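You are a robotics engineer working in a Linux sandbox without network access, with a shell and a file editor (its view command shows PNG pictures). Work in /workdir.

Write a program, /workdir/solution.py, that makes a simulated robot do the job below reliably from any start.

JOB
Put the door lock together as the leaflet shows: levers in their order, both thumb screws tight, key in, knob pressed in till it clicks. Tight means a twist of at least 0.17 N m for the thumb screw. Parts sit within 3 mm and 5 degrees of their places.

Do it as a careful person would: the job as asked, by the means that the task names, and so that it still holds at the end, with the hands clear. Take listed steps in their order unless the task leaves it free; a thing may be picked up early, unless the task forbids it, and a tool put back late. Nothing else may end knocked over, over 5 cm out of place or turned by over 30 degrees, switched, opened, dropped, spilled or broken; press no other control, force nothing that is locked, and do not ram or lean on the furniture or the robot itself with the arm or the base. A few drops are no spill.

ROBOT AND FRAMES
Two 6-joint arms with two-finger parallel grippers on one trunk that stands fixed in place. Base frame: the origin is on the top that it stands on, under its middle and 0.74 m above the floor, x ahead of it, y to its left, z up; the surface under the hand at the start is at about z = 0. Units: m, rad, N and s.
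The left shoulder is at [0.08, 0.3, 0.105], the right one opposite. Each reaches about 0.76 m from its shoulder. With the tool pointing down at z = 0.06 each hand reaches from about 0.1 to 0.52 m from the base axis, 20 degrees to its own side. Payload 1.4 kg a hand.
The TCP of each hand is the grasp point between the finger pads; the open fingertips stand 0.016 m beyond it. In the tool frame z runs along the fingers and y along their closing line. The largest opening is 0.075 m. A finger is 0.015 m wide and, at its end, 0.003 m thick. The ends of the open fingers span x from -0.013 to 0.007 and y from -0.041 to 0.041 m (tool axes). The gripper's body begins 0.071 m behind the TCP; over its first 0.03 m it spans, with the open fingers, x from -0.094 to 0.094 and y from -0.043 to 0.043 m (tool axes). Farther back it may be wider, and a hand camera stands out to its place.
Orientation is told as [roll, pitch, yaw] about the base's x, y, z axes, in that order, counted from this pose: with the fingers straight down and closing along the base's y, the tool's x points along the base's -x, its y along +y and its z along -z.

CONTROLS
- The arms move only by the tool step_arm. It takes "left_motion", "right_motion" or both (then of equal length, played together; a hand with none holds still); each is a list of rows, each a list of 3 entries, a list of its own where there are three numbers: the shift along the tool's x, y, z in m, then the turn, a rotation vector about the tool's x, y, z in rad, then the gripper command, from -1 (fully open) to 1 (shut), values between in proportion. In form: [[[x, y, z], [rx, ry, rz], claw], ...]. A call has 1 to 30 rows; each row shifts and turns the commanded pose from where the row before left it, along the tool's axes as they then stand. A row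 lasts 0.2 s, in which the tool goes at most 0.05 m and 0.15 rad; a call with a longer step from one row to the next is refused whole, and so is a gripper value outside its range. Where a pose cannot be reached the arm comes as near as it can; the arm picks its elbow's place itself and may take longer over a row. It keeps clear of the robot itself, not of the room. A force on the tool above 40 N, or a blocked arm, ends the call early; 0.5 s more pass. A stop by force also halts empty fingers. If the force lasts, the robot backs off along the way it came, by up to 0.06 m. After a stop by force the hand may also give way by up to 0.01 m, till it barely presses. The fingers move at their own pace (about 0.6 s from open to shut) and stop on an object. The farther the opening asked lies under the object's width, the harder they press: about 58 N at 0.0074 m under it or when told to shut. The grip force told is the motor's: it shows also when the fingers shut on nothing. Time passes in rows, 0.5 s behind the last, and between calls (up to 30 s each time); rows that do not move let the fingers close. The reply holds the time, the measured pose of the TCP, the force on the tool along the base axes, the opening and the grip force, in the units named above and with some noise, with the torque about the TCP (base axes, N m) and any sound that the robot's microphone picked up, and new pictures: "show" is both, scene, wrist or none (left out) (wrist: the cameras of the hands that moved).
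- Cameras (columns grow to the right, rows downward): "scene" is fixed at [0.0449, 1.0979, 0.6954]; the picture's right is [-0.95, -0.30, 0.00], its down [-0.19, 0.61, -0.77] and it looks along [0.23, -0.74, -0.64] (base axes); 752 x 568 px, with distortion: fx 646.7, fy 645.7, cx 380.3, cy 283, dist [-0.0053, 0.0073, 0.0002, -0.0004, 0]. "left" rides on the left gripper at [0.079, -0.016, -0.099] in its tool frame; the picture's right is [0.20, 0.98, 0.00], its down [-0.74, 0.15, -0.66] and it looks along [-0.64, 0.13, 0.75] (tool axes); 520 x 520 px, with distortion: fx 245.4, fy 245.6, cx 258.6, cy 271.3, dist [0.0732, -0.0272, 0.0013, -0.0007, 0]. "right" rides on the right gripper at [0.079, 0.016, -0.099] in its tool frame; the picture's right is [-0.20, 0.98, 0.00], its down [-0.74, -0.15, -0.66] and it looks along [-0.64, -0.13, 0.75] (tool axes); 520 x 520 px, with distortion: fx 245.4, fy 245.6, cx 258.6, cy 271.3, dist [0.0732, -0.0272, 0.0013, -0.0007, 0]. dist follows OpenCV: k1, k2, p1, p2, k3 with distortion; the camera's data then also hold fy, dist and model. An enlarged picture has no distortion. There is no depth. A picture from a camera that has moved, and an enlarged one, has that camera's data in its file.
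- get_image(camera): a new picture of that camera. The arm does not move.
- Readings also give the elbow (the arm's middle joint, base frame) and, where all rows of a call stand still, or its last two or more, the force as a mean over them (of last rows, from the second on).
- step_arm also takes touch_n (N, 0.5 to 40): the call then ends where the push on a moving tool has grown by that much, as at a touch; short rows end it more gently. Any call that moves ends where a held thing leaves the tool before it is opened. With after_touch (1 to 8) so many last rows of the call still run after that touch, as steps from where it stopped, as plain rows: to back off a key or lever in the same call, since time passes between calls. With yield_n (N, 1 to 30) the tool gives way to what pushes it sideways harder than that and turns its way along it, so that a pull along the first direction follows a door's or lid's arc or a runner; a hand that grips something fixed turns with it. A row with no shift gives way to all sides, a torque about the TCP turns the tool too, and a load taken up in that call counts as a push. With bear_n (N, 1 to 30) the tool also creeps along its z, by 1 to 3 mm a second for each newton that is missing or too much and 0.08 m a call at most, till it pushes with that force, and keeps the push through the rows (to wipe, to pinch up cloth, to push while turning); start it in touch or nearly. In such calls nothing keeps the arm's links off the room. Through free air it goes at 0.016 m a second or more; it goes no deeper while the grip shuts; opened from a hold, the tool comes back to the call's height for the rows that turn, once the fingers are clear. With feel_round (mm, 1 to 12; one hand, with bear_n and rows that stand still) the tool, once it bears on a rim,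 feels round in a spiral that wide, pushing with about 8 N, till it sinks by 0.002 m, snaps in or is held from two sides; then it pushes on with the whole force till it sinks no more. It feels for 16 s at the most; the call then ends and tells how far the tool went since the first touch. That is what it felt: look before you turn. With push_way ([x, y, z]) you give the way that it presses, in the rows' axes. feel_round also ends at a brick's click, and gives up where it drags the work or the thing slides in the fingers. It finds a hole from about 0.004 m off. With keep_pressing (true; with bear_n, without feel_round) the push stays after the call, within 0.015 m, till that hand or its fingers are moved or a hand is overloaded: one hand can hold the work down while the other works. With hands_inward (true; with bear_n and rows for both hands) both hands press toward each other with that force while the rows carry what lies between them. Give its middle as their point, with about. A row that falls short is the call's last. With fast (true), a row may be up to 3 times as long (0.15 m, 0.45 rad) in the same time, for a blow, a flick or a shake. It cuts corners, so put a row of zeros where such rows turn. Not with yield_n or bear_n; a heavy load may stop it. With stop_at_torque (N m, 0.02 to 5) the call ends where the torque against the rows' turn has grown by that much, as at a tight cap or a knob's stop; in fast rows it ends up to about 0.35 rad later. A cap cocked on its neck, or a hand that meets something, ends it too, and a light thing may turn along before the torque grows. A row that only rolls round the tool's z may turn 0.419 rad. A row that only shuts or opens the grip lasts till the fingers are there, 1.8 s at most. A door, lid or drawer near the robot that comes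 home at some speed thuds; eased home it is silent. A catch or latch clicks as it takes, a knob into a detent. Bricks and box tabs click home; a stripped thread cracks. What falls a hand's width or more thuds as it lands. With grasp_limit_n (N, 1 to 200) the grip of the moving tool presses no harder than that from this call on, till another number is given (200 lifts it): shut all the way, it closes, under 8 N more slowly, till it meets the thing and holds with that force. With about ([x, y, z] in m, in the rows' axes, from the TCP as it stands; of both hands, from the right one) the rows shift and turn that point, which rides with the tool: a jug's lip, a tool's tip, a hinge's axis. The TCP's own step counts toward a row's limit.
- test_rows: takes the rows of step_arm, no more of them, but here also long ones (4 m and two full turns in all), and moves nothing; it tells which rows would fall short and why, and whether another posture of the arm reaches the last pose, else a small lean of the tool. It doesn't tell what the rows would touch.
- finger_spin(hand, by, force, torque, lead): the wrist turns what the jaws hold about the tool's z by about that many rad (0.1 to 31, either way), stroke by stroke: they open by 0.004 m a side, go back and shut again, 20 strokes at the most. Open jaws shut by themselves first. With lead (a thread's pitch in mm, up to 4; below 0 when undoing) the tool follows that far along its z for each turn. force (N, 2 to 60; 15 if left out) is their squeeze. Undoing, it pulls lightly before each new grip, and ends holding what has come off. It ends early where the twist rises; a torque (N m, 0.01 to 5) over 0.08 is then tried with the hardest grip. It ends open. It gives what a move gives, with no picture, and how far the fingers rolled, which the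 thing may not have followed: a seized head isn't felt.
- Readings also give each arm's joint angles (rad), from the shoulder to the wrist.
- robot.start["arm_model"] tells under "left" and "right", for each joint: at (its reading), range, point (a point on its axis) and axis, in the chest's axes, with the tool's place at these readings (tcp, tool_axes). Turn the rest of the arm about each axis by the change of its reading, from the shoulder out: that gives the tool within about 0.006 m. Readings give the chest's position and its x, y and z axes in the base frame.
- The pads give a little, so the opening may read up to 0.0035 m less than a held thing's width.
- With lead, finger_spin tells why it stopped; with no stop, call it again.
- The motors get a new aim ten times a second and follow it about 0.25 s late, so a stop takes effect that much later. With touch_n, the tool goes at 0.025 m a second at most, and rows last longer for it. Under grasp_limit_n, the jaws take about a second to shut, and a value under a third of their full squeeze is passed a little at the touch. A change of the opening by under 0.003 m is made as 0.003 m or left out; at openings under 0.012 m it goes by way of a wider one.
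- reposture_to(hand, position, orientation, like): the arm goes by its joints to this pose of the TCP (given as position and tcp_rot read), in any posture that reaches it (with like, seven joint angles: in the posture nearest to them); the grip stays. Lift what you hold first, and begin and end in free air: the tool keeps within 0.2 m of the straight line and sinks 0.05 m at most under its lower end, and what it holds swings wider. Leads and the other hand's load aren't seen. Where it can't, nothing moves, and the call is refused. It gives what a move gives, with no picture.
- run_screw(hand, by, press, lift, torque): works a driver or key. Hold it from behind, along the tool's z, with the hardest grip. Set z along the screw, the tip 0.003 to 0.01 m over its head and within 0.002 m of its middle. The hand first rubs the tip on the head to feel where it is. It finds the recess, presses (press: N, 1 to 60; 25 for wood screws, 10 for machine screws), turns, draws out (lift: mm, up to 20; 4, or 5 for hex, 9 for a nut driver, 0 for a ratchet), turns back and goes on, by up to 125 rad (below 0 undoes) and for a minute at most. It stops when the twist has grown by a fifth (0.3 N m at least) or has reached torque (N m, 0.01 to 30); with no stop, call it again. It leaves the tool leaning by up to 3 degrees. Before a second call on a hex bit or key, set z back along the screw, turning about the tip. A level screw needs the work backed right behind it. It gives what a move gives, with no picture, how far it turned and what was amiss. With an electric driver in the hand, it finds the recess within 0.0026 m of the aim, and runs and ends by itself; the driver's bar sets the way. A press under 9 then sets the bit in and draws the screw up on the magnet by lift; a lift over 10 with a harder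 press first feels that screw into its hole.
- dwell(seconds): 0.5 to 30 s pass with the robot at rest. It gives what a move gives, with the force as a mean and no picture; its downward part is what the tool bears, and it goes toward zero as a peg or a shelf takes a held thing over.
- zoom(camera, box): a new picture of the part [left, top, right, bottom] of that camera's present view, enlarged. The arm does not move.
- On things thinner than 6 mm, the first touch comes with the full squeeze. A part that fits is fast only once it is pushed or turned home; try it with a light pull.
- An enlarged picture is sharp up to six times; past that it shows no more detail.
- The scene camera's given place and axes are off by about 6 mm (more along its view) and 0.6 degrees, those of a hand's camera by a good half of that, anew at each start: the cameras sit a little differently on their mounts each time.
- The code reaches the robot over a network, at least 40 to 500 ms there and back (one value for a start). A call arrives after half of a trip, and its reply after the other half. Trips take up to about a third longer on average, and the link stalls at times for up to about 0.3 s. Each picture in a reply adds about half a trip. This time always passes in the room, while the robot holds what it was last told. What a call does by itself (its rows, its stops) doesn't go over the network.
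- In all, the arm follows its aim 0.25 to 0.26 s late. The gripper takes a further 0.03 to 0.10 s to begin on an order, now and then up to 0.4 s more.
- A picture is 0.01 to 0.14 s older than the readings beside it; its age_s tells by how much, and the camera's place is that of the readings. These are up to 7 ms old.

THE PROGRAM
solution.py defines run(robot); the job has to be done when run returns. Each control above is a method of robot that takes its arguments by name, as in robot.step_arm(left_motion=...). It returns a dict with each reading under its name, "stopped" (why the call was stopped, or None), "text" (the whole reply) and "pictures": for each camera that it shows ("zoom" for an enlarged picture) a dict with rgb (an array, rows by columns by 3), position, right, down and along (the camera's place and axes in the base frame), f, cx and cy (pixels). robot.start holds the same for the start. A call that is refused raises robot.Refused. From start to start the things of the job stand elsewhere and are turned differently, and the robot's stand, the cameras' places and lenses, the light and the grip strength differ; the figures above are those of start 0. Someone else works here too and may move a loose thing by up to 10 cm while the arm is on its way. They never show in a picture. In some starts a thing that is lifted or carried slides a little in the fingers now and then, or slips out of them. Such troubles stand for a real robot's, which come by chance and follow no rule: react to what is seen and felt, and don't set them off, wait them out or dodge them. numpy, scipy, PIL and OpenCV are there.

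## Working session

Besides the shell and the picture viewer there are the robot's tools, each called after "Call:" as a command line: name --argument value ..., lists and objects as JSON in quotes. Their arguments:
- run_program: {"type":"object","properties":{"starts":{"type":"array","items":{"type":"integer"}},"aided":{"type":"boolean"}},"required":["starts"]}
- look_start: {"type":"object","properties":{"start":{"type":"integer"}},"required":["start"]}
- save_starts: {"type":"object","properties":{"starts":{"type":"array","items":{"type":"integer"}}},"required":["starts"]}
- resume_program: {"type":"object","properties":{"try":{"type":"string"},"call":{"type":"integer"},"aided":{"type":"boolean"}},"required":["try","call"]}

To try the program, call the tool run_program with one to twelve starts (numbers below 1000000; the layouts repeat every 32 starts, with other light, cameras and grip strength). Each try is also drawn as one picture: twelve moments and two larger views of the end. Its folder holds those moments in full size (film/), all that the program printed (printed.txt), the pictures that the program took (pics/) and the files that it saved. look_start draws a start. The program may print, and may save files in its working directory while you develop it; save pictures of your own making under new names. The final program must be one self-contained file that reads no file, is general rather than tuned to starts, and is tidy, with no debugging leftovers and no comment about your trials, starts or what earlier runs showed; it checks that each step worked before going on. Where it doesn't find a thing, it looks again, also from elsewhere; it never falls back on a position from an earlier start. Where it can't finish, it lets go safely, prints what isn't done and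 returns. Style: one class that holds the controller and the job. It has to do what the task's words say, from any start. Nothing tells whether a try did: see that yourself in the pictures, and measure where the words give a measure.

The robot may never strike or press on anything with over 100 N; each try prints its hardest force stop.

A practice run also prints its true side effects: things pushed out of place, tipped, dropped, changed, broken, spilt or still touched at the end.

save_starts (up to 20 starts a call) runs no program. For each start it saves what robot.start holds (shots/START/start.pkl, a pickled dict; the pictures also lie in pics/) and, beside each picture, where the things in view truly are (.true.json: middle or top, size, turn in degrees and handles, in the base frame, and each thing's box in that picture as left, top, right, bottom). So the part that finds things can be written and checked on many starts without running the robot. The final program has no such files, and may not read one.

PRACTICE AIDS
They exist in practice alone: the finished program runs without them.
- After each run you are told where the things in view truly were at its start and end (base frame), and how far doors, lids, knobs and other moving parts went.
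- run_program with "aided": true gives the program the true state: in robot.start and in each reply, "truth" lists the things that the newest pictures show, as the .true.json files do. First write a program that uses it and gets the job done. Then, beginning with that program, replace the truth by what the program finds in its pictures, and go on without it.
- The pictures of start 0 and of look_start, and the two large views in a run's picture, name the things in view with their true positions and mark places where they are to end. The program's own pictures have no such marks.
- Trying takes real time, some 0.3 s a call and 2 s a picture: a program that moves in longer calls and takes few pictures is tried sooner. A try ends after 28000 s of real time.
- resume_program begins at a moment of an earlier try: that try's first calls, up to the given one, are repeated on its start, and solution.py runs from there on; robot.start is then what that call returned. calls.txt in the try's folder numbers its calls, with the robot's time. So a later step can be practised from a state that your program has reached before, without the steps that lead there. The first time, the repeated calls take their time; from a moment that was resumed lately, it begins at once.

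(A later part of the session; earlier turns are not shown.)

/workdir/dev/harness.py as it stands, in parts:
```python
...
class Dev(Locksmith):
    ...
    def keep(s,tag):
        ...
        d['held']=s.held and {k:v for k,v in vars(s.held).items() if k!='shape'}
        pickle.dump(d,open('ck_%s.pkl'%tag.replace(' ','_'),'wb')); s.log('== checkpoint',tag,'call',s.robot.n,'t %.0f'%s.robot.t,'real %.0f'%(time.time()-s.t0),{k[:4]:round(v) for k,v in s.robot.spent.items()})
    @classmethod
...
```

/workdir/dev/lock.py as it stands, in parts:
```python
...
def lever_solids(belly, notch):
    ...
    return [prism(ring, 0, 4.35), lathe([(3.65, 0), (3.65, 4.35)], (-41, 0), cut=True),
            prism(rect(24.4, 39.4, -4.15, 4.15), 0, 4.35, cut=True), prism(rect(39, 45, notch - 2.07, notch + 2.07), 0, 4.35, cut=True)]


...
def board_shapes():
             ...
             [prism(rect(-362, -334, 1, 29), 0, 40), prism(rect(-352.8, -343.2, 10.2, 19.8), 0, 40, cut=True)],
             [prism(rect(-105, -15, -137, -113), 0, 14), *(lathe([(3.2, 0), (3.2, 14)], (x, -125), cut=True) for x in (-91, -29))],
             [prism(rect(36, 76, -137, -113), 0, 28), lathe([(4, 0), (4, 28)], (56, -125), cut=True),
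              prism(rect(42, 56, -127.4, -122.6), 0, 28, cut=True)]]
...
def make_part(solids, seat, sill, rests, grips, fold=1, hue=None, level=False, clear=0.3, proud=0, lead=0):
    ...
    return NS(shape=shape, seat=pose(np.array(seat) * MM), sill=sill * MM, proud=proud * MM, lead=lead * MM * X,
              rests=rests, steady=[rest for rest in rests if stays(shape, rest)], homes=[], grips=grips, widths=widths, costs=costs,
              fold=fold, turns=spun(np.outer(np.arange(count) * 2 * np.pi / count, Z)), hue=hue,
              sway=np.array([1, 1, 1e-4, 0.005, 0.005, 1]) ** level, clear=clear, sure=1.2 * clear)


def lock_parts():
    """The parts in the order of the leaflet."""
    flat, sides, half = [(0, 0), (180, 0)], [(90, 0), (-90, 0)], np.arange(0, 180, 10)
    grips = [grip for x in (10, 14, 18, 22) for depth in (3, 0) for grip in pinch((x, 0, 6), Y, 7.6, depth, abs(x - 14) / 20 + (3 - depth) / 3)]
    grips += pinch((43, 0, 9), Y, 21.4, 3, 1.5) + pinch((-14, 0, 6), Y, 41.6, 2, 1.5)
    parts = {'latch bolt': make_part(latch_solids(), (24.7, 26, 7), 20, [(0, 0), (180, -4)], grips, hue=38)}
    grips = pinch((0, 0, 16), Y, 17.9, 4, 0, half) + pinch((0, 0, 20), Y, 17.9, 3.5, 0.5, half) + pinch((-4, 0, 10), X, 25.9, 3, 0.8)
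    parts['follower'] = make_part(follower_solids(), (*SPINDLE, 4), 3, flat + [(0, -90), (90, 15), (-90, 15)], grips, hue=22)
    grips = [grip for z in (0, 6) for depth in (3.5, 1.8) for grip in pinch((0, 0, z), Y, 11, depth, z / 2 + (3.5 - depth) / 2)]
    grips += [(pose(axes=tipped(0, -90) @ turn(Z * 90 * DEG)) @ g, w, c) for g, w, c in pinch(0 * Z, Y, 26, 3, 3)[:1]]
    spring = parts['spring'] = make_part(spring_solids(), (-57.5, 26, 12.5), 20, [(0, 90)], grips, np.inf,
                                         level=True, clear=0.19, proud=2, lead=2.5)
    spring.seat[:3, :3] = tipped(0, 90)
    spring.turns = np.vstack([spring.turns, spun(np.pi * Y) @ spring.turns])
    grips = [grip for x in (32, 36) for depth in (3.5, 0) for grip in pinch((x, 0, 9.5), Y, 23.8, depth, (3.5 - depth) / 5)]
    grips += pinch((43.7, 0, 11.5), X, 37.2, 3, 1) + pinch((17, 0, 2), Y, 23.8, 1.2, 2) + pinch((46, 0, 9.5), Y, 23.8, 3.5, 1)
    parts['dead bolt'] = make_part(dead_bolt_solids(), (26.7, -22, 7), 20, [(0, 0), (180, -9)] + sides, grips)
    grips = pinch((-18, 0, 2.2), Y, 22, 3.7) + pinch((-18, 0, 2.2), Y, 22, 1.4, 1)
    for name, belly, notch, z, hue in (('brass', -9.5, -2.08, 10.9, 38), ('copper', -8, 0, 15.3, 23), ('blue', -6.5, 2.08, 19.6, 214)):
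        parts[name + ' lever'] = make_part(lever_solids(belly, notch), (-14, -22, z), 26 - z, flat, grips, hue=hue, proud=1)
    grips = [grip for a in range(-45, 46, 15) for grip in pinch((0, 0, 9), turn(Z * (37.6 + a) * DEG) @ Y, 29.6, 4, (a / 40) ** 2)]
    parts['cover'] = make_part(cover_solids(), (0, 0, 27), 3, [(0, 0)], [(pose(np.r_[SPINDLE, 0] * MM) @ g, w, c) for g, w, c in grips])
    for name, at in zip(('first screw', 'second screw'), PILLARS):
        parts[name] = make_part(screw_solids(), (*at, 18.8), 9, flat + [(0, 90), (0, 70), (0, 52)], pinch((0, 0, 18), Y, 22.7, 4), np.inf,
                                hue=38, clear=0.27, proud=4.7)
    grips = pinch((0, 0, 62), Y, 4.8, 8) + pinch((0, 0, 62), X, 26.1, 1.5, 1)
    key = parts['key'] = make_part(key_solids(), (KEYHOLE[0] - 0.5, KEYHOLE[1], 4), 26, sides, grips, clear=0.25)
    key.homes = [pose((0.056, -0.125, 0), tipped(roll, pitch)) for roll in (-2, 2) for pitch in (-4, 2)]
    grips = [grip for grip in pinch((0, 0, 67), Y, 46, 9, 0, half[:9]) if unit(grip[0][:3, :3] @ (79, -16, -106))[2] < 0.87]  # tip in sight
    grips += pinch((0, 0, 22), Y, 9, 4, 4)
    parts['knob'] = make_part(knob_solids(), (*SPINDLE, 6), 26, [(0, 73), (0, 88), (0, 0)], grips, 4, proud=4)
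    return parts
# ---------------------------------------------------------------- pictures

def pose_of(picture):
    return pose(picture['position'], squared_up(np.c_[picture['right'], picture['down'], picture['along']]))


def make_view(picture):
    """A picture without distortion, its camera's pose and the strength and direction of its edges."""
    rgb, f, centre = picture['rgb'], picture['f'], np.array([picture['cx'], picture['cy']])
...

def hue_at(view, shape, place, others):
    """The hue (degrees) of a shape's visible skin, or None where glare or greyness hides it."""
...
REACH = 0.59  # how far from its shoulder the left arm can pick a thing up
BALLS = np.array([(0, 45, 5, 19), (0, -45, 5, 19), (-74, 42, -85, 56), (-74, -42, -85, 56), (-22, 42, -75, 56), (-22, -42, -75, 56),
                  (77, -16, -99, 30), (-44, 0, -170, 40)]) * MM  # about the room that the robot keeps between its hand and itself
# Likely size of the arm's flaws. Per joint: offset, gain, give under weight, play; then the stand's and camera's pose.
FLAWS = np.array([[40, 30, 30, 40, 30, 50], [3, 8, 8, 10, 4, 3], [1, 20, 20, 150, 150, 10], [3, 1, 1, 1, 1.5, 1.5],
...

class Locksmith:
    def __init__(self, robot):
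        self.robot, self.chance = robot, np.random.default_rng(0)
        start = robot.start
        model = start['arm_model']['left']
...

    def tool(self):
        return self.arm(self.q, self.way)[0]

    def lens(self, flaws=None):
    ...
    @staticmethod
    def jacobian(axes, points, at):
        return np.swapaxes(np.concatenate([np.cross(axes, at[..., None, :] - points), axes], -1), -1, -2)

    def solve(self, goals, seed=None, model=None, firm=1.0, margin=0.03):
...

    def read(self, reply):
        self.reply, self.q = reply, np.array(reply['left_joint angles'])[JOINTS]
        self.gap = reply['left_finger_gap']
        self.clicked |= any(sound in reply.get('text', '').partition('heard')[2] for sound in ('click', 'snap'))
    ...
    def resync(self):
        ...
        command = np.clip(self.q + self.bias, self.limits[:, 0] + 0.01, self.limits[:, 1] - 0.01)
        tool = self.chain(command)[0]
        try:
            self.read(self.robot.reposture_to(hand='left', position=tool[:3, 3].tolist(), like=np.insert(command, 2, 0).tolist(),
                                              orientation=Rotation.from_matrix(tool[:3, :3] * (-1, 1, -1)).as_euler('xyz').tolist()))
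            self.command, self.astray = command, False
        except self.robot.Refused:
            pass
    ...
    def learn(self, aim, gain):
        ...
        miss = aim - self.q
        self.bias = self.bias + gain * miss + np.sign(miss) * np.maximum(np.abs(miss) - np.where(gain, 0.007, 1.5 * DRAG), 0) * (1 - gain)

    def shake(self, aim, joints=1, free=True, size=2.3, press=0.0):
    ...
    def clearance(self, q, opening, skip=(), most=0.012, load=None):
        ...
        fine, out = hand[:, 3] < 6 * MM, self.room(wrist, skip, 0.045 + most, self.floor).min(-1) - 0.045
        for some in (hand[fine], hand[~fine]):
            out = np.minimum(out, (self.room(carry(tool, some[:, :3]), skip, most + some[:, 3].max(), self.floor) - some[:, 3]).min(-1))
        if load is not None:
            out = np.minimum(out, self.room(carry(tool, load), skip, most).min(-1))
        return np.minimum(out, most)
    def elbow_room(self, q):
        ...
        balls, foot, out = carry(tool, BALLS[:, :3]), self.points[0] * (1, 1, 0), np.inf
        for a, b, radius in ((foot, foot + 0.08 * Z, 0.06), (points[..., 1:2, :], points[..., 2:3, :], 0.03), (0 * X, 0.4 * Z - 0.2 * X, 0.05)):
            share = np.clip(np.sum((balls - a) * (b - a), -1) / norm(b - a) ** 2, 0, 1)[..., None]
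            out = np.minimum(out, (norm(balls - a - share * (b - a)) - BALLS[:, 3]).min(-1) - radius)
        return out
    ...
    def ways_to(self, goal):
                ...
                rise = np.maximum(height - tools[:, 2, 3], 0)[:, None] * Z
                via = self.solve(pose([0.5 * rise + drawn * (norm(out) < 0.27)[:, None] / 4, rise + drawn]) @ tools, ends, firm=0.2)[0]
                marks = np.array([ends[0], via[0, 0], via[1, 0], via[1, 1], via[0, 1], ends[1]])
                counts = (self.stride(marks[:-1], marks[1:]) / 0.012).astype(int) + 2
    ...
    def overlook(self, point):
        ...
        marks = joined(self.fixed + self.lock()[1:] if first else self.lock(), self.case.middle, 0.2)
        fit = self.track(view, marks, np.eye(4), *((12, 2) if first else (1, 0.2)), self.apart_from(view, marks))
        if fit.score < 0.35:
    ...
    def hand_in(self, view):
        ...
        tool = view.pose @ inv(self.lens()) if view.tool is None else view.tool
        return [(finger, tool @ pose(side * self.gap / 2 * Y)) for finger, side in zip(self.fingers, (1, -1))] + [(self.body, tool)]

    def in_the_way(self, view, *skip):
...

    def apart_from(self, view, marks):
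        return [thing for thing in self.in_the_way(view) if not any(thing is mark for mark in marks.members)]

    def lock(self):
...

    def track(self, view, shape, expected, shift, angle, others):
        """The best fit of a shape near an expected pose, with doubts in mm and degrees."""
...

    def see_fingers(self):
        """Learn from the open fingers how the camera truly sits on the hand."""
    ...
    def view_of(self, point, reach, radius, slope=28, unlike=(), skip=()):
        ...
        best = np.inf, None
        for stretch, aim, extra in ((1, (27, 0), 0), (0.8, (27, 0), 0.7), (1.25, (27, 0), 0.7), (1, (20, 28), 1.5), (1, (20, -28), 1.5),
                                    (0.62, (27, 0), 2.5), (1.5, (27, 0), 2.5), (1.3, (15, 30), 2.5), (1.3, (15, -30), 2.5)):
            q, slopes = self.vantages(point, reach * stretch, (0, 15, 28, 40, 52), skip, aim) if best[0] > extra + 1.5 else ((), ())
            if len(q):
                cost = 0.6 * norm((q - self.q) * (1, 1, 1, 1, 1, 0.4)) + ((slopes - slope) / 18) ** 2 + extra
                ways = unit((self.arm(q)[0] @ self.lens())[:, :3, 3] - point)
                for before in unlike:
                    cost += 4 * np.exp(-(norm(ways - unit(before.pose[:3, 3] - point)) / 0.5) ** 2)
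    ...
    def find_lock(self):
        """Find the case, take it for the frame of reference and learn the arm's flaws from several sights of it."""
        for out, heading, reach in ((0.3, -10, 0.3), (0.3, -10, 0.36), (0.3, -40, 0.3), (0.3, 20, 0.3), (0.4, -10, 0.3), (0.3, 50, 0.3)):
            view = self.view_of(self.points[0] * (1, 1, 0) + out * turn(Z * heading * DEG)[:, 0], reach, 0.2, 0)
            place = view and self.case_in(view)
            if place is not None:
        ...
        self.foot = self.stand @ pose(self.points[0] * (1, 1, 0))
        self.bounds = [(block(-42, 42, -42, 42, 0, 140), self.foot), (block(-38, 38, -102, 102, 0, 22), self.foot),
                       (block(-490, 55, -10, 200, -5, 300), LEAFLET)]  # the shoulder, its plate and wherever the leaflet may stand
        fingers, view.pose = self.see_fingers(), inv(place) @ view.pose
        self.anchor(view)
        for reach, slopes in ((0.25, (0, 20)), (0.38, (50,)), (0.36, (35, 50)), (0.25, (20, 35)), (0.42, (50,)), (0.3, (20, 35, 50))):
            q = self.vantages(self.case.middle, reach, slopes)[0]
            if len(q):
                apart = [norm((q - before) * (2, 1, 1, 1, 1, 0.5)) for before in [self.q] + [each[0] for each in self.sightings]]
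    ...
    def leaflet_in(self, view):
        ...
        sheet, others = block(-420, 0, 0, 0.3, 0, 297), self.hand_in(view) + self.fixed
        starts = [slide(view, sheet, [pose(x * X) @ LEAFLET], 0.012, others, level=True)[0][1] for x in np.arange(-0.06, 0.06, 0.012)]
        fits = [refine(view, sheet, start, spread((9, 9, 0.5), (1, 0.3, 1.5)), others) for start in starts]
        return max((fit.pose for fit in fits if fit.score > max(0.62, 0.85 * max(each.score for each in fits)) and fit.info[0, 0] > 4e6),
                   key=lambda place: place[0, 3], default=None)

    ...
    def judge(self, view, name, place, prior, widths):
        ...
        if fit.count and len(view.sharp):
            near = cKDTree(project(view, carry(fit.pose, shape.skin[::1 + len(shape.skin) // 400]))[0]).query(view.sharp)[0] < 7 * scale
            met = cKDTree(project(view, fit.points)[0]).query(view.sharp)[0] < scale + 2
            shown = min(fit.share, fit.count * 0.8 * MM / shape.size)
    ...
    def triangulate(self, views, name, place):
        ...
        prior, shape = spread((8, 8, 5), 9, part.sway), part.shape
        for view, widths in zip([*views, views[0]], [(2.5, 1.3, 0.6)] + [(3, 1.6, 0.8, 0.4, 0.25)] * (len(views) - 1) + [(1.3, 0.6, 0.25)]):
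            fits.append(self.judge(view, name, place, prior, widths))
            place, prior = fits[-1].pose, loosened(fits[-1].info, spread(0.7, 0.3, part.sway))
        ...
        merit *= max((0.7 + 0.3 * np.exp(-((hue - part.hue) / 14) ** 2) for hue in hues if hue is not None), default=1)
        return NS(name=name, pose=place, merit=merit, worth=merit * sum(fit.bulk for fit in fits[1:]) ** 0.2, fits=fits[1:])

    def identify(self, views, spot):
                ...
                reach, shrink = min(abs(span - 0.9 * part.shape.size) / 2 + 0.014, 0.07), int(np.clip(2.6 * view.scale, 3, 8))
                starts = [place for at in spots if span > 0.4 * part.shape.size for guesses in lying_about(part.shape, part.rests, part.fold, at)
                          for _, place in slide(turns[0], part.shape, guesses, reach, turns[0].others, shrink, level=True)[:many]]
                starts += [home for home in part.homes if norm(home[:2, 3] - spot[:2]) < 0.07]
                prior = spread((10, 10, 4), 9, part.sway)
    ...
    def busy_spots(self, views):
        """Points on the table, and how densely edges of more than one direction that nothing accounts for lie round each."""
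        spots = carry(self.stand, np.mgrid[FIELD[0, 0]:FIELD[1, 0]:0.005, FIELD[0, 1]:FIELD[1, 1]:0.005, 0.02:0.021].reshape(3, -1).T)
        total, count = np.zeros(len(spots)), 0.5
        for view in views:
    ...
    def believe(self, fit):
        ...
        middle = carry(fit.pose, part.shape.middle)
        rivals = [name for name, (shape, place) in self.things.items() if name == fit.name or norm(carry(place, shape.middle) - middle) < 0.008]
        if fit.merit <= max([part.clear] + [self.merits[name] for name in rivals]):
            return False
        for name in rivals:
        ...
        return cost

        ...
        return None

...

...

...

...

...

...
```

```bash
cd /workdir; cp -r src src_before_tidy; cp dev/lock.py dev/lock_before_tidy.py; cat > /tmp/tidy.py <<'E'
import sys; sys.path.insert(0,'tools')
from sub import sub
sub('src/p2_parts.py',
"""            prism(rect(24.4, 39.4, -4.15, 4.15), 0, 4.35, cut=True), prism(rect(39, 45, notch - 2.07, notch + 2.07), 0, 4.35, cut=True)]""",
"""            prism(rect(24.4, 39.4, -4.15, 4.15), 0, 4.35, cut=True),
            prism(rect(39, 45, notch - 2.07, notch + 2.07), 0, 4.35, cut=True)]""",
"""             [prism(rect(-105, -15, -137, -113), 0, 14), *(lathe([(3.2, 0), (3.2, 14)], (x, -125), cut=True) for x in (-91, -29))],""",
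"""             [prism(rect(-105, -15, -137, -113), 0, 14),
              *(lathe([(3.2, 0), (3.2, 14)], (x, -125), cut=True) for x in (-91, -29))],""",
"""              rests=rests, steady=[rest for rest in rests if stays(shape, rest)], homes=[], grips=grips, widths=widths, costs=costs,
              fold=fold, turns=spun(np.outer(np.arange(count) * 2 * np.pi / count, Z)), hue=hue,
              sway=np.array([1, 1, 1e-4, 0.005, 0.005, 1]) ** level, clear=clear, sure=1.2 * clear)""",
"""              rests=rests, steady=[rest for rest in rests if stays(shape, rest)], homes=[],
              grips=grips, widths=widths, costs=costs, fold=fold, turns=spun(np.outer(np.arange(count) * 2 * np.pi / count, Z)),
              hue=hue, sway=np.array([1, 1, 1e-4, 0.005, 0.005, 1]) ** level, clear=clear, sure=1.2 * clear)""")
s=open('src/p2_parts.py').read()
s=s[:s.index('def lock_parts')]+'''def lock_parts():
    """The parts in the order of the leaflet."""
    flat, sides, half = [(0, 0), (180, 0)], [(90, 0), (-90, 0)], np.arange(0, 180, 10)

    grips = [grip for x in (10, 14, 18, 22) for depth in (3, 0)
             for grip in pinch((x, 0, 6), Y, 7.6, depth, abs(x - 14) / 20 + (3 - depth) / 3)]
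    grips += pinch((43, 0, 9), Y, 21.4, 3, 1.5) + pinch((-14, 0, 6), Y, 41.6, 2, 1.5)
    parts = {'latch bolt': make_part(latch_solids(), (24.7, 26, 7), 20, [(0, 0), (180, -4)], grips, hue=38)}

    grips = pinch((0, 0, 16), Y, 17.9, 4, 0, half) + pinch((0, 0, 20), Y, 17.9, 3.5, 0.5, half)
    grips += pinch((-4, 0, 10), X, 25.9, 3, 0.8)
    parts['follower'] = make_part(follower_solids(), (*SPINDLE, 4), 3, flat + [(0, -90), (90, 15), (-90, 15)], grips, hue=22)

    grips = [grip for z in (0, 6) for depth in (3.5, 1.8) for grip in pinch((0, 0, z), Y, 11, depth, z / 2 + (3.5 - depth) / 2)]
    grips += [(pose(axes=tipped(0, -90) @ turn(Z * 90 * DEG)) @ g, w, c) for g, w, c in pinch(0 * Z, Y, 26, 3, 3)[:1]]
    spring = parts['spring'] = make_part(spring_solids(), (-57.5, 26, 12.5), 20, [(0, 90)], grips, np.inf,
                                         level=True, clear=0.19, proud=2, lead=2.5)
    spring.seat[:3, :3] = tipped(0, 90)
    spring.turns = np.vstack([spring.turns, spun(np.pi * Y) @ spring.turns])

    grips = [grip for x in (32, 36) for depth in (3.5, 0) for grip in pinch((x, 0, 9.5), Y, 23.8, depth, (3.5 - depth) / 5)]
    grips += pinch((43.7, 0, 11.5), X, 37.2, 3, 1) + pinch((17, 0, 2), Y, 23.8, 1.2, 2) + pinch((46, 0, 9.5), Y, 23.8, 3.5, 1)
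    parts['dead bolt'] = make_part(dead_bolt_solids(), (26.7, -22, 7), 20, [(0, 0), (180, -9)] + sides, grips)

    grips = pinch((-18, 0, 2.2), Y, 22, 3.7) + pinch((-18, 0, 2.2), Y, 22, 1.4, 1)
    levers = ('brass', -9.5, -2.08, 10.9, 38), ('copper', -8, 0, 15.3, 23), ('blue', -6.5, 2.08, 19.6, 214)
    for name, belly, notch, z, hue in levers:
        parts[name + ' lever'] = make_part(lever_solids(belly, notch), (-14, -22, z), 26 - z, flat, grips, hue=hue, proud=1)

    grips = [(pose(np.r_[SPINDLE, 0] * MM) @ g, w, c) for a in range(-45, 46, 15)
             for g, w, c in pinch((0, 0, 9), turn(Z * (37.6 + a) * DEG) @ Y, 29.6, 4, (a / 40) ** 2)]
    parts['cover'] = make_part(cover_solids(), (0, 0, 27), 3, [(0, 0)], grips)

    grips = pinch((0, 0, 18), Y, 22.7, 4)
    for name, at in zip(('first screw', 'second screw'), PILLARS):
        parts[name] = make_part(screw_solids(), (*at, 18.8), 9, flat + [(0, 90), (0, 70), (0, 52)], grips, np.inf,
                                hue=38, clear=0.27, proud=4.7)

    grips = pinch((0, 0, 62), Y, 4.8, 8) + pinch((0, 0, 62), X, 26.1, 1.5, 1)
    key = parts['key'] = make_part(key_solids(), (KEYHOLE[0] - 0.5, KEYHOLE[1], 4), 26, sides, grips, clear=0.25)
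    key.homes = [pose((0.056, -0.125, 0), tipped(roll, pitch)) for roll in (-2, 2) for pitch in (-4, 2)]  # in its rest

    grips = [grip for grip in pinch((0, 0, 67), Y, 46, 9, 0, half[:9])
             if unit(grip[0][:3, :3] @ (79, -16, -106))[2] < 0.87]  # the camera sees the spindle past the ball
    grips += pinch((0, 0, 22), Y, 9, 4, 4)
    parts['knob'] = make_part(knob_solids(), (*SPINDLE, 6), 26, [(0, 73), (0, 88), (0, 0)], grips, 4, proud=4)
    return parts


'''
open('src/p2_parts.py','w').write(s)

sub('src/p3_vision.py',
'''def hue_at(view''',
'''def track(view, shape, expected, shift, angle, others):
    """The best fit of a shape near an expected pose, with doubts in mm and degrees."""
    middle, prior = carry(expected, shape.middle), spread(shift, angle)
    ray = unit(middle - view.pose[:3, 3])
    steps = (0, -1, 1, -2, 2)[:1 + 2 * min(int(np.max(angle) * DEG * shape.size / 0.004), 2)]
    depths = (0, -1, 1)[:1 + 2 * (np.max(shift) > 3)]
    guesses = [nudged(expected, np.r_[ray * d * np.max(shift) * MM, ray * a * np.max(angle) * DEG], middle)
               for a in steps for d in depths]
    starts = [expected] + [place for _, place in slide(view, shape, guesses, 2.5 * np.max(shift) * MM, others)[:3]]
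    fits = [refine(view, shape, place, prior, others, (5, 3, 1.5), expected, 600) for place in starts]
    return refine(view, shape, max(fits, key=lambda fit: fit.score).pose, prior, others, (1.5, 1, 0.7), expected)


def hue_at(view''')
s=open('src/p5_see.py').read()
a=s.index('    def track('); b=s.index('    def see_fingers')
open('src/p5_see.py','w').write((s[:a]+s[b:]).replace('self.track(','track('))
sub('src/p6_work.py','self.track(','track(')

sub('src/p4_ctrl.py',
"""BALLS = np.array([(0, 45, 5, 19), (0, -45, 5, 19), (-74, 42, -85, 56), (-74, -42, -85, 56), (-22, 42, -75, 56), (-22, -42, -75, 56),
                  (77, -16, -99, 30), (-44, 0, -170, 40)]) * MM  # about the room that the robot keeps between its hand and itself
""",
"""# About the room that the robot keeps between its hand and itself: centres in the tool's frame, and radii.
BALLS = np.array([(0, 45, 5, 19), (0, -45, 5, 19), (-74, 42, -85, 56), (-74, -42, -85, 56),
                  (-22, 42, -75, 56), (-22, -42, -75, 56), (77, -16, -99, 30), (-44, 0, -170, 40)]) * MM
""",
"""class Locksmith:
""",
'''class Locksmith:
    """Controls the left arm and does the job with it. Poses are 4 x 4 matrices in the lock's frame, q are joint angles."""

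''',
"""        tool = self.chain(command)[0]
        try:
            self.read(self.robot.reposture_to(hand='left', position=tool[:3, 3].tolist(), like=np.insert(command, 2, 0).tolist(),
                                              orientation=Rotation.from_matrix(tool[:3, :3] * (-1, 1, -1)).as_euler('xyz').tolist()))
""",
"""        tool = self.chain(command)[0]
        angles = Rotation.from_matrix(tool[:3, :3] * (-1, 1, -1)).as_euler('xyz')
        try:
            self.read(self.robot.reposture_to(hand='left', position=tool[:3, 3].tolist(), orientation=angles.tolist(),
                                              like=np.insert(command, 2, 0).tolist()))
""",
"""        self.bias = self.bias + gain * miss + np.sign(miss) * np.maximum(np.abs(miss) - np.where(gain, 0.007, 1.5 * DRAG), 0) * (1 - gain)
""",
"""        beyond = np.sign(miss) * np.maximum(np.abs(miss) - np.where(gain, 0.007, 1.5 * DRAG), 0)
        self.bias = self.bias + gain * miss + beyond * (1 - gain)
""",
"""        for some in (hand[fine], hand[~fine]):
            out = np.minimum(out, (self.room(carry(tool, some[:, :3]), skip, most + some[:, 3].max(), self.floor) - some[:, 3]).min(-1))
""",
"""        for some in (hand[fine], hand[~fine]):
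            room = self.room(carry(tool, some[:, :3]), skip, most + some[:, 3].max(), self.floor)
            out = np.minimum(out, (room - some[:, 3]).min(-1))
""",
"""        for a, b, radius in ((foot, foot + 0.08 * Z, 0.06), (points[..., 1:2, :], points[..., 2:3, :], 0.03), (0 * X, 0.4 * Z - 0.2 * X, 0.05)):
""",
"""        for a, b, radius in ((foot, foot + 0.08 * Z, 0.06), (points[..., 1:2, :], points[..., 2:3, :], 0.03),
                             (0 * X, 0.4 * Z - 0.2 * X, 0.05)):
""",
"""                via = self.solve(pose([0.5 * rise + drawn * (norm(out) < 0.27)[:, None] / 4, rise + drawn]) @ tools, ends, firm=0.2)[0]
""",
"""                midway = 0.5 * rise + drawn * (norm(out) < 0.27)[:, None] / 4
                via = self.solve(pose([midway, rise + drawn]) @ tools, ends, firm=0.2)[0]
""",
"""    def tool(self):
""",
'''    def tool(self):
        """The tool's true pose."""
''',
"""    def jacobian(axes, points, at):
""",
'''    def jacobian(axes, points, at):
        """How each joint shifts and turns a point on the hand."""
''',
"""    def read(self, reply):
""",
'''    def read(self, reply):
        """Take in the readings of a reply, and any click that it tells of."""
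''')

sub('src/p5_see.py',
"""        return [(finger, tool @ pose(side * self.gap / 2 * Y)) for finger, side in zip(self.fingers, (1, -1))] + [(self.body, tool)]
""",
"""        fingers = [(finger, tool @ pose(side * self.gap / 2 * Y)) for finger, side in zip(self.fingers, (1, -1))]
        return fingers + [(self.body, tool)]
""",
"""    def apart_from(self, view, marks):
""",
'''    def apart_from(self, view, marks):
        """What may hide some marks in a view."""
''',
"""        for stretch, aim, extra in ((1, (27, 0), 0), (0.8, (27, 0), 0.7), (1.25, (27, 0), 0.7), (1, (20, 28), 1.5), (1, (20, -28), 1.5),
                                    (0.62, (27, 0), 2.5), (1.5, (27, 0), 2.5), (1.3, (15, 30), 2.5), (1.3, (15, -30), 2.5)):
            q, slopes = self.vantages(point, reach * stretch, (0, 15, 28, 40, 52), skip, aim) if best[0] > extra + 1.5 else ((), ())
""",
"""        for stretch, aim, extra in ((1, (27, 0), 0), (0.8, (27, 0), 0.7), (1.25, (27, 0), 0.7),
                                    (1, (20, 28), 1.5), (1, (20, -28), 1.5), (0.62, (27, 0), 2.5),
                                    (1.5, (27, 0), 2.5), (1.3, (15, 30), 2.5), (1.3, (15, -30), 2.5)):
            if best[0] <= extra + 1.5:
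                break
            q, slopes = self.vantages(point, reach * stretch, (0, 15, 28, 40, 52), skip, aim)
""",
"""        for out, heading, reach in ((0.3, -10, 0.3), (0.3, -10, 0.36), (0.3, -40, 0.3), (0.3, 20, 0.3), (0.4, -10, 0.3), (0.3, 50, 0.3)):
""",
"""        for out, heading, reach in ((0.3, -10, 0.3), (0.3, -10, 0.36), (0.3, -40, 0.3),
                                    (0.3, 20, 0.3), (0.4, -10, 0.3), (0.3, 50, 0.3)):
""",
"""        self.bounds = [(block(-42, 42, -42, 42, 0, 140), self.foot), (block(-38, 38, -102, 102, 0, 22), self.foot),
                       (block(-490, 55, -10, 200, -5, 300), LEAFLET)]  # the shoulder, its plate and wherever the leaflet may stand
""",
"""        self.bounds = [(block(-42, 42, -42, 42, 0, 140), self.foot),  # the shoulder
                       (block(-38, 38, -102, 102, 0, 22), self.foot),  # its plate
                       (block(-490, 55, -10, 200, -5, 300), LEAFLET)]  # wherever the leaflet may stand
""",
"""        for reach, slopes in ((0.25, (0, 20)), (0.38, (50,)), (0.36, (35, 50)), (0.25, (20, 35)), (0.42, (50,)), (0.3, (20, 35, 50))):
""",
"""        for reach, slopes in ((0.25, (0, 20)), (0.38, (50,)), (0.36, (35, 50)),
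                              (0.25, (20, 35)), (0.42, (50,)), (0.3, (20, 35, 50))):
""",
"""        starts = [slide(view, sheet, [pose(x * X) @ LEAFLET], 0.012, others, level=True)[0][1] for x in np.arange(-0.06, 0.06, 0.012)]
""",
"""        starts = [slide(view, sheet, [pose(x * X) @ LEAFLET], 0.012, others, level=True)[0][1]
                  for x in np.arange(-0.06, 0.06, 0.012)]
""",
"""        return max((fit.pose for fit in fits if fit.score > max(0.62, 0.85 * max(each.score for each in fits)) and fit.info[0, 0] > 4e6),
""",
"""        least = max(0.62, 0.85 * max(fit.score for fit in fits))
        return max((fit.pose for fit in fits if fit.score > least and fit.info[0, 0] > 4e6),
""",
"""            near = cKDTree(project(view, carry(fit.pose, shape.skin[::1 + len(shape.skin) // 400]))[0]).query(view.sharp)[0] < 7 * scale
""",
"""            skin = carry(fit.pose, shape.skin[::1 + len(shape.skin) // 400])
            near = cKDTree(project(view, skin)[0]).query(view.sharp)[0] < 7 * scale
""",
"""        for view, widths in zip([*views, views[0]], [(2.5, 1.3, 0.6)] + [(3, 1.6, 0.8, 0.4, 0.25)] * (len(views) - 1) + [(1.3, 0.6, 0.25)]):
""",
"""        rounds = [(2.5, 1.3, 0.6)] + [(3, 1.6, 0.8, 0.4, 0.25)] * (len(views) - 1) + [(1.3, 0.6, 0.25)]
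        for view, widths in zip([*views, views[0]], rounds):
""",
""" ** 0.2, fits=fits[1:])""",""" ** 0.2)""",
"""                starts = [place for at in spots if span > 0.4 * part.shape.size for guesses in lying_about(part.shape, part.rests, part.fold, at)
""",
"""                starts = [place for at in spots if span > 0.4 * part.shape.size
                          for guesses in lying_about(part.shape, part.rests, part.fold, at)
""",
"""        spots = carry(self.stand, np.mgrid[FIELD[0, 0]:FIELD[1, 0]:0.005, FIELD[0, 1]:FIELD[1, 1]:0.005, 0.02:0.021].reshape(3, -1).T)
""",
"""        grid = np.mgrid[FIELD[0, 0]:FIELD[1, 0]:0.005, FIELD[0, 1]:FIELD[1, 1]:0.005, 0.02:0.021]
        spots = carry(self.stand, grid.reshape(3, -1).T)
""",
"""        rivals = [name for name, (shape, place) in self.things.items() if name == fit.name or norm(carry(place, shape.middle) - middle) < 0.008]
""",
"""        rivals = [name for name, (shape, place) in self.things.items()
                  if name == fit.name or norm(carry(place, shape.middle) - middle) < 0.008]
""")

sub('src/p6_work.py',
"""            strain += (np.maximum(0.02 - self.elbow_room(q), 0) / 0.01) ** 2 + (np.maximum(2 * STRETCHED - q[:, 2], 0) / 0.15) ** 2
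            cost.ravel()[live] = np.where(room > 0.4 * MM, strain + 2.5 * MM / np.maximum(room, 0.4 * MM) + (tools[:, 2, 1] / 0.15) ** 2, np.inf)
""",
"""            strain += (np.maximum(0.02 - self.elbow_room(q), 0) / 0.01) ** 2
            strain += (np.maximum(2 * STRETCHED - q[:, 2], 0) / 0.15) ** 2 + (tools[:, 2, 1] / 0.15) ** 2
            cost.ravel()[live] = np.where(room > 0.4 * MM, strain + 2.5 * MM / np.maximum(room, 0.4 * MM), np.inf)
""",
"""        tight = [(10, side * aside, up, price) for aside, up, price in ((4, 0, 3), (4.5, 1.5, 5), (6, 1.5, 8), (8, 2, 12)) for side in (1, -1)]
""",
"""        tight = [(10, side * aside, up, price)
                 for aside, up, price in ((4, 0, 3), (4.5, 1.5, 5), (6, 1.5, 8), (8, 2, 12)) for side in (1, -1)]
""",
"""                return NS(name=name, place=place @ part.turns[norm(miss * (9, 9, 9, 1, 1, 1)).argmin()], tool=tools[best], index=best,
                          slack=ways.slack[best], goal=goals[best], final=final, clear=part.clear * max(1 - 0.1 * failures, 0.7))
""",
"""                turned = place @ part.turns[norm(miss * (9, 9, 9, 1, 1, 1)).argmin()]
                return NS(name=name, place=turned, tool=tools[best], index=best, slack=ways.slack[best], goal=goals[best],
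                          final=final, clear=part.clear * max(1 - 0.1 * failures, 0.7))
""",
"""            self.glide(self.solve(pose(np.outer(np.arange(1, 6) / 5, (goal - self.tool())[:3, 3])) @ self.tool(), self.q, firm=0.3)[0], 0.005)
""",
"""            line = pose(np.outer(np.arange(1, 6) / 5, (goal - self.tool())[:3, 3])) @ self.tool()
            self.glide(self.solve(line, self.q, firm=0.3)[0], 0.005)
""",
"""        for rise in (0.014, 0.006):
            view = self.look(carry(place, part.shape.middle), part.shape.size / 2 + 0.025)
            fit = self.resight(view, name, place, ((3, 3, 0.1 if name == 'spring' else 1.5), (2, 2, 3)), self.in_the_way(view, name))
""",
"""        doubts = (3, 3, 0.1 if name == 'spring' else 1.5), (2, 2, 3)
        for rise in (0.014, 0.006):
            view = self.look(carry(place, part.shape.middle), part.shape.size / 2 + 0.025)
            fit = self.resight(view, name, place, doubts, self.in_the_way(view, name))
""",
"""                fit = refine(views[0], held.shape, found, spread(0.3, (0.3, 0.3, 8)), self.in_the_way(views[0], held.name), (2, 1, 0.7))
""",
"""                others = self.in_the_way(views[0], held.name)
                fit = refine(views[0], held.shape, found, spread(0.3, (0.3, 0.3, 8)), others, (2, 1, 0.7))
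""",
"""            fit = refine(view, marks, np.eye(4), spread((1, 1, 0.01), (0.005, 0.005, 0.5)), self.apart_from(view, marks), (2, 1, 0.7))
""",
"""            play = spread((1, 1, 0.01), (0.005, 0.005, 0.5))
            fit = refine(view, marks, np.eye(4), play, self.apart_from(view, marks), (2, 1, 0.7))
""",
"""            hover = self.over(goal, max(sill, self.entry(held.name, goal) - 2 * MM) + 0.009, self.solve(square @ inv(grip), self.q)[0])
""",
"""            level = max(sill, self.entry(held.name, goal) - 2 * MM) + 0.009
            hover = self.over(goal, level, self.solve(square @ inv(grip), self.q)[0])
""",
"""                    miss[2] -= np.clip(miss[2], -2.5 * MM * (name == 'cover'), proud)  # the cover's rim is easily taken for the case's
""",
"""                    miss[2] -= np.clip(miss[2], -2.5 * MM * (name == 'cover'), proud)  # its rim looks like the case's
""",
"""    def gripping(self, width):
""",
'''    def gripping(self, width):
        """Whether the jaws have stopped on something about so wide."""
''',
"""    def see_held(self):
""",
'''    def see_held(self):
        """Take a close look at the part in the hand."""
''')

sub('src/p7_job.py',
"""    def click_in(self, name):
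""",
'''    def click_in(self, name):
        """Press a part till it has been heard to click."""
''',
"""    def work(self):
""",
'''    def work(self):
        """Do the steps of the leaflet in their order."""
''',
"""        except (Stuck, self.robot.Refused) as trouble:
            print(f'Stopped: {trouble}. Not done: ' + ', '.join(step[0] for step in steps) + '.')
        self.withdraw()
""",
"""        except (Stuck, self.robot.Refused, ValueError) as trouble:
            print(f'Stopped: {trouble}. Not done: ' + ', '.join(step[0] for step in steps) + '.')
        try:
            self.withdraw()
        except (self.robot.Refused, ValueError) as trouble:
            print(f'The hand could not be taken away: {trouble}.')
""")
E
python /tmp/tidy.py && python tools/mk.py exp && awk 'length>130{print FILENAME":"FNR":"length}' src/p*.py; python - <<'E'
import sys; sys.path.insert(0,'/workdir/dev')
import lock, lock_before_tidy as old, numpy as np
a,b=lock.lock_parts(),old.lock_parts()
print(list(a)==list(b), all(np.array_equal(getattr(a[n],k),getattr(b[n],k)) for n in a for k in ('grips','widths','costs','seat','turns','rests','sill','proud','clear','sway','lead')))
E
timeout 300 python tools/t_plan.py runs/039_start104/ck_key.pkl knob; timeout 200 python tools/t_plan.py runs/035_start94/ck_cover.pkl "first screw"; cat tools/t_idp.py | head -20
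```

```text
True True
[-392.6  -24.7    4.3  -13.5   70.1  -13.2]
PLAN knob 0 STAGE at [-372.   -23.5   23.4] tip [ 3.8  0.  20.8] w 9.0+14 lean 1/1 goal [-335. -100.    4.  -19.   71.   26.] 5s
[-227.7 -180.2    1.    57.5   82.8  -78.3]
PLAN first screw 0 final at [-225.7 -205.2   10.6] tip [-3.2 -0.  15.6] w 22.7+14 lean 36/54 goal [-58.  -2.  19.   0.   0. -45.] 2s
import sys; sys.path.insert(0,'/workdir/dev')
from ck import *
run=sys.argv[1]; s=load('/workdir/runs/%s/ck_found.pkl'%run); s.ov=lambda *a:0
for f in sys.argv[2:]:
    D=pickle.load(open('/workdir/runs/%s/id/%s.pkl'%(run,f),'rb'))
    s.things={n:(s.parts[n].shape,p) for n,p in D['things'].items()}; s.merits=D['merits']; s.seated=D['seated']; s.gap=D['gap']; s.flaws=D['flaws']; s.stand=D['stand']
    V=[make_view(dict(rgb=r,f=ff,cx=c[0],cy=c[1],position=p[:3,3],right=p[:3,0],down=p[:3,1],along=p[:3,2])) for r,ff,c,p in D['views']]
    t=time.time(); F=Locksmith.identify(s,V,D['spot'])
    print(f,[(g.name,round(g.merit,2),pp(g.pose).round(1)) for g in F[:1]],'%.0fs'%(time.time()-t))
```

Call:
run_program --starts '[135,137,140,142]'

```text
start 135: the program ran to its end; ended at 1963 s after 995 calls; force stops 0; side effects: none; picture: runs/040_start135/film.png
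truly, at the start (base frame, m): latch bolt middle [0.435, 0.495, 0.022], turned -90.0 degrees; spindle follower middle [0.378, 0.406, 0.026], turned -109.0 degrees; coil spring middle [0.505, 0.267, 0.006], turned -81.0 degrees; dead bolt middle [0.173, 0.532, 0.022], turned -75.0 degrees; brass lock lever middle [0.31, 0.064, 0.023], turned -90.0 degrees; copper lock lever middle [0.2, 0.064, 0.023], turned -90.0 degrees; blued lock lever middle [0.255, 0.064, 0.023], turned -90.0 degrees; lock cover middle [0.425, 0.035, 0.03], turned -90.0 degrees; door key middle [0.205, 0.198, 0.05], turned -90.0 degrees; thumb screw middle [0.284, 0.557, 0.025], turned 174.0 degrees; thumb screw middle [0.219, 0.421, 0.025], turned 55.0 degrees; door knob middle [0.317, 0.607, 0.027], turned -112.0 degrees; lock case middle [0.33, 0.25, 0.026], turned -90.0 degrees; lock parts board middle [0.33, 0.25, 0.026], turned -90.0 degrees; door lock leaflet middle [0.61, 0.516, 0.133], turned -91.0 degrees; striped cloth middle [0.626, -0.116, 0.026], its own corners [[0.558, -0.107, 0.001], [0.621, -0.235, 0.001], [0.604, -0.209, 0.057], [0.653, 0.046, 0.001]], 18% lying open
truly, at the end (base frame, m): latch bolt middle [0.356, 0.225, 0.029], turned -90.0 degrees; spindle follower middle [0.355, 0.274, 0.03], turned -90.0 degrees; coil spring middle [0.356, 0.308, 0.025], turned -88.0 degrees; dead bolt middle [0.308, 0.223, 0.029], turned -90.0 degrees; lock cover middle [0.329, 0.25, 0.045], turned -90.0 degrees; door key middle [0.289, 0.255, 0.053], turned -91.0 degrees; thumb screw middle [0.331, 0.198, 0.044], turned 67.0 degrees; thumb screw middle [0.327, 0.308, 0.043], turned 57.0 degrees; door knob middle [0.355, 0.27, 0.059], turned 180.0 degrees; lock case middle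 [0.329, 0.25, 0.026], turned -90.0 degrees; lock parts board middle [0.33, 0.25, 0.026], turned -90.0 degrees; striped cloth middle [0.626, -0.116, 0.026], its own corners [[0.558, -0.107, 0.001], [0.621, -0.235, 0.001], [0.604, -0.209, 0.057], [0.653, 0.046, 0.001]], 18% lying open; door lock leaflet middle [0.61, 0.516, 0.133], turned -91.0 degrees
The lock is put together.
12 995 3515

start 137: the program ran to its end; ended at 1902 s after 937 calls; force stops 0; side effects: none; picture: runs/040_start137/film.png
truly, at the start (base frame, m): latch bolt middle [0.435, 0.495, 0.022], turned -90.0 degrees; spindle follower middle [0.145, 0.472, 0.014], turned -124.0 degrees; coil spring middle [0.439, 0.285, 0.018], turned 49.0 degrees; dead bolt middle [0.25, 0.475, 0.022], turned -16.0 degrees; brass lock lever middle [0.31, 0.064, 0.023], turned -90.0 degrees; copper lock lever middle [0.2, 0.064, 0.023], turned -90.0 degrees; blued lock lever middle [0.255, 0.064, 0.023], turned -90.0 degrees; lock cover middle [0.425, 0.035, 0.03], turned -90.0 degrees; door key middle [0.205, 0.198, 0.05], turned -90.0 degrees; thumb screw middle [0.452, 0.395, 0.025], turned 52.0 degrees; thumb screw middle [0.19, 0.543, 0.025], turned -105.0 degrees; door knob middle [0.311, 0.662, 0.02], turned -88.0 degrees; lock case middle [0.33, 0.25, 0.026], turned -90.0 degrees; lock parts board middle [0.33, 0.25, 0.026], turned -90.0 degrees; door lock leaflet middle [0.608, 0.495, 0.133], turned -91.0 degrees; striped cloth middle [0.626, -0.116, 0.026], its own corners [[0.558, -0.107, 0.001], [0.621, -0.235, 0.001], [0.604, -0.209, 0.057], [0.653, 0.046, 0.001]], 18% lying open
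truly, at the end (base frame, m): latch bolt middle [0.357, 0.226, 0.029], turned -90.0 degrees; coil spring middle [0.356, 0.309, 0.025], turned -89.0 degrees; dead bolt middle [0.308, 0.223, 0.029], turned -90.0 degrees; lock cover middle [0.33, 0.25, 0.045], turned -90.0 degrees; door key middle [0.289, 0.257, 0.053], turned -91.0 degrees; thumb screw middle [0.328, 0.308, 0.043], turned 16.0 degrees; thumb screw middle [0.332, 0.198, 0.044], turned 124.0 degrees; door knob middle [0.356, 0.27, 0.059], turned 179.0 degrees; lock case middle [0.33, 0.25, 0.026], turned -90.0 degrees; lock parts board middle [0.33, 0.25, 0.026], turned -90.0 degrees; door lock leaflet middle [0.608, 0.495, 0.133], turned -91.0 degrees; striped cloth middle [0.626, -0.116, 0.026], its own corners [[0.558, -0.107, 0.001], [0.621, -0.235, 0.001], [0.604, -0.209, 0.057], [0.653, 0.046, 0.001]], 18% lying open
The lock is put together.
12 937 3326

start 140: the program ran to its end; ended at 2098 s after 1068 calls; force stops 0; side effects: none; picture: runs/040_start140/film.png
truly, at the start (base frame, m): latch bolt middle [0.427, 0.42, 0.022], turned 78.0 degrees; spindle follower middle [0.283, 0.357, 0.026], turned -50.0 degrees; coil spring middle [0.356, 0.371, 0.018], turned 11.0 degrees; dead bolt middle [0.225, 0.488, 0.022], turned 78.0 degrees; brass lock lever middle [0.31, 0.064, 0.023], turned -90.0 degrees; copper lock lever middle [0.2, 0.064, 0.023], turned -90.0 degrees; blued lock lever middle [0.255, 0.064, 0.023], turned -90.0 degrees; lock cover middle [0.425, 0.035, 0.03], turned -90.0 degrees; door key middle [0.205, 0.198, 0.05], turned -90.0 degrees; thumb screw middle [0.169, 0.146, 0.025], turned -39.0 degrees; thumb screw middle [0.465, 0.234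, 0.025], turned -13.0 degrees; door knob middle [0.294, 0.703, 0.016], turned 67.0 degrees; lock case middle [0.33, 0.25, 0.026], turned -90.0 degrees; lock parts board middle [0.33, 0.25, 0.026], turned -90.0 degrees; striped cloth middle [0.626, -0.116, 0.026], its own corners [[0.558, -0.107, 0.001], [0.621, -0.235, 0.001], [0.604, -0.209, 0.057], [0.653, 0.046, 0.001]], 18% lying open; door lock leaflet middle [0.6, 0.55, 0.133], turned -90.0 degrees
truly, at the end (base frame, m): latch bolt middle [0.356, 0.226, 0.029], turned -90.0 degrees; spindle follower middle [0.355, 0.275, 0.03], turned -89.0 degrees; coil spring middle [0.355, 0.307, 0.025], turned 89.0 degrees; dead bolt middle [0.308, 0.223, 0.029], turned -90.0 degrees; lock cover middle [0.33, 0.25, 0.045], turned -90.0 degrees; door key middle [0.289, 0.258, 0.053], turned -91.0 degrees; thumb screw middle [0.332, 0.198, 0.044], turned -90.0 degrees; thumb screw middle [0.328, 0.308, 0.043], turned 149.0 degrees; door knob middle [0.356, 0.27, 0.059], turned -179.0 degrees; lock case middle [0.33, 0.25, 0.026], turned -90.0 degrees; lock parts board middle [0.33, 0.25, 0.026], turned -90.0 degrees; striped cloth middle [0.626, -0.116, 0.026], its own corners [[0.558, -0.107, 0.001], [0.621, -0.235, 0.001], [0.604, -0.209, 0.057], [0.653, 0.046, 0.001]], 18% lying open; door lock leaflet middle [0.6, 0.55, 0.133], turned -90.0 degrees
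The lock is put together.
12 1068 3527

start 142: the program ran to its end; ended at 1970 s after 968 calls; force stops 0; side effects: none; picture: runs/040_start142/film.png
truly, at the start (base frame, m): latch bolt middle [0.191, 0.477, 0.022], turned 45.0 degrees; spindle follower middle [0.402, 0.374, 0.026], turned 62.0 degrees; coil spring middle [0.285, 0.376, 0.018], turned 162.0 degrees; dead bolt middle [0.232, 0.624, 0.022], turned -53.0 degrees; brass lock lever middle [0.31, 0.064, 0.023], turned -90.0 degrees; blued lock lever middle [0.255, 0.064, 0.023], turned -90.0 degrees; lock cover middle [0.425, 0.035, 0.03], turned -90.0 degrees; door key middle [0.205, 0.198, 0.05], turned -90.0 degrees; thumb screw middle [0.518, 0.25, 0.013], turned -145.0 degrees; thumb screw middle [0.448, 0.417, 0.025], turned 89.0 degrees; door knob middle [0.372, 0.62, 0.027], turned 93.0 degrees; lock case middle [0.33, 0.25, 0.026], turned -90.0 degrees; lock parts board middle [0.33, 0.25, 0.026], turned -90.0 degrees; striped cloth middle [0.626, -0.116, 0.026], its own corners [[0.558, -0.107, 0.001], [0.621, -0.235, 0.001], [0.604, -0.209, 0.057], [0.653, 0.046, 0.001]], 18% lying open; door lock leaflet middle [0.611, 0.533, 0.133], turned -88.0 degrees
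truly, at the end (base frame, m): latch bolt middle [0.355, 0.226, 0.029], turned -90.0 degrees; spindle follower middle [0.356, 0.275, 0.03], turned -91.0 degrees; coil spring middle [0.356, 0.308, 0.025], turned 89.0 degrees; dead bolt middle [0.308, 0.224, 0.029], turned -90.0 degrees; lock cover middle [0.329, 0.25, 0.045], turned -90.0 degrees; door key middle [0.288, 0.258, 0.053], turned -90.0 degrees; thumb screw middle [0.327, 0.308, 0.043], turned -130.0 degrees; thumb screw middle [0.331, 0.198, 0.043], turned 73.0 degrees; door knob middle [0.355, 0.27, 0.059], turned 179.0 degrees; lock case middle [0.329, 0.25, 0.026], turned -90.0 degrees; lock parts board middle [0.33, 0.25, 0.026], turned -90.0 degrees; striped cloth middle [0.626, -0.116, 0.026], its own corners [[0.558, -0.107, 0.001], [0.621, -0.235, 0.001], [0.604, -0.209, 0.057], [0.653, 0.046, 0.001]], 18% lying open; door lock leaflet middle [0.611, 0.533, 0.133], turned -88.0 degrees
The lock is put together.
12 968 3506
```

```bash
cd /workdir
for r in 135 137 140 142; do echo "== $r"; bash tools/sm.sh 040_start$r | grep -vE "^PLAN .* 0 final|FOUND; missing \[\]|TIGHTEN .* True" | sed -E 's/== checkpoint //; s/ t [0-9]+ real [0-9]+//' | cut -c1-110 | tr '\n' ';'; echo; done
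```

```text
== 135
lock call 16;FIND all;found call 105;latch bolt call 157;follower call 212;spring call 261;dead bolt call 316;brass lever call 361;copper lever call 413;blue lever call 462;cover call 541;first screw call 584;second screw call 630;tight first screw call 708;tight second screw call 788;key call 852;PLAN knob 0 STAGE at [-333.1 -20.1 28.6] tip [ 3.8 0. 23.2] w 9.0+6 lean 30/35 5s;knob call 977; [992] step 4 z114.8 F[-1. -0.5 17.3] T0.00 gap11.5 g0 heard: snap;PRESS knob True;
== 137
lock call 12;FIND all;found call 102;latch bolt call 152;follower call 199;spring call 246;dead bolt call 309;brass lever call 356;copper lever call 408; [420] step 2 z55.9 F[0.3 0.1 0.6] T-0.03 gap0.0 g45 STOP stopped in row 1 (left hand): the held thing left th;TAKE -> False gap 0.0;FIND ['blue lever'];refound call 433;PLAN blue lever 1 final at [166.2 -75.6 24.7] tip [-17.4 0. -1.5] w 22.0+14 lean 9/9 1s;blue lever call 482;cover call 524;first screw call 566;second screw call 607; [678] step 3 {'grasp_limit_n': 200} z64.0 F[-0.1 0. 0.8] T0.00 gap34.4 g0 left hand out of reach, approached ; [683] step 3 {'grasp_limit_n': 200} z64.0 F[-0.2 0.1 -0.2] T-0.01 gap34.2 g0 left hand out of reach, approach;tight first screw call 684; [755] step 3 {'grasp_limit_n': 200} z64.4 F[ 0.1 0.7 -0.3] T-0.05 gap33.6 g0 left hand out of reach, approach; [760] step 3 {'grasp_limit_n': 200} z65.7 F[0.4 0.8 0.7] T-0.06 gap33.6 g0 left hand out of reach, approached;tight second screw call 761;key call 818;PLAN knob 0 STAGE at [-440.7 -19.9 18.4] tip [ 9. 0. 67.] w 46.0+14 lean 5/17 4s;knob call 920; [934] step 4 z114.8 F[-1.9 -0.6 17.8] T-0.03 gap12.2 g0 heard: snap;PRESS knob True;
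== 140
lock call 12;FIND all;found call 114;latch bolt call 168;follower call 210;spring call 251;TAKE -> False gap 50.8;FIND ['dead bolt'];refound call 262;PLAN dead bolt 1 final at [-208.7 -68.3 26.9] tip [43.7 0. 8.5] w 37.2+14 lean 18/0 4s;dead bolt call 425;brass lever call 475;copper lever call 519;blue lever call 566;cover call 624;first screw call 679;second screw call 720;tight first screw call 804;tight second screw call 882;key call 942;PLAN knob 0 STAGE at [-461.7 -50.4 12.1] tip [ 3.8 0. 20.8] w 9.0+14 lean 7/1 4s;knob call 1049; [1065] step 4 z115.1 F[ 0.7 0. 19.7] T-0.01 gap12.2 g0 heard: snap;PRESS knob True;
== 142
lock call 13;FIND all;found call 112;latch bolt call 169;follower call 217;spring call 258;dead bolt call 318;brass lever call 370;copper lever call 419;blue lever call 462;cover call 517;first screw call 560;second screw call 610;tight first screw call 688;tight second screw call 771;key call 836;PLAN knob 0 STAGE at [-386.9 30.1 23.8] tip [ 4. 0. 21.4] w 9.0+14 lean 10/8 4s;knob call 950; [965] step 4 z115.9 F[ 1.3 0.6 17.5] T0.01 gap12.2 g0 heard: snap;PRESS knob True;
```

```bash
cd /workdir; ls runs/040_start135/film; ls runs/040_start135/pics | tail -3; df -h /workdir | tail -1; du -sh runs
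```

```text
00_0s.png
01_47s.png
02_105s.png
03_173s.png
04_334s.png
05_476s.png
06_673s.png
07_920s.png
08_1259s.png
09_1482s.png
10_1734s.png
11_1963s.png
998_zoom.png
999_zoom.json
999_zoom.png
/dev/vda        252G  9.3G   72G  12% /
7.8G	runs
```

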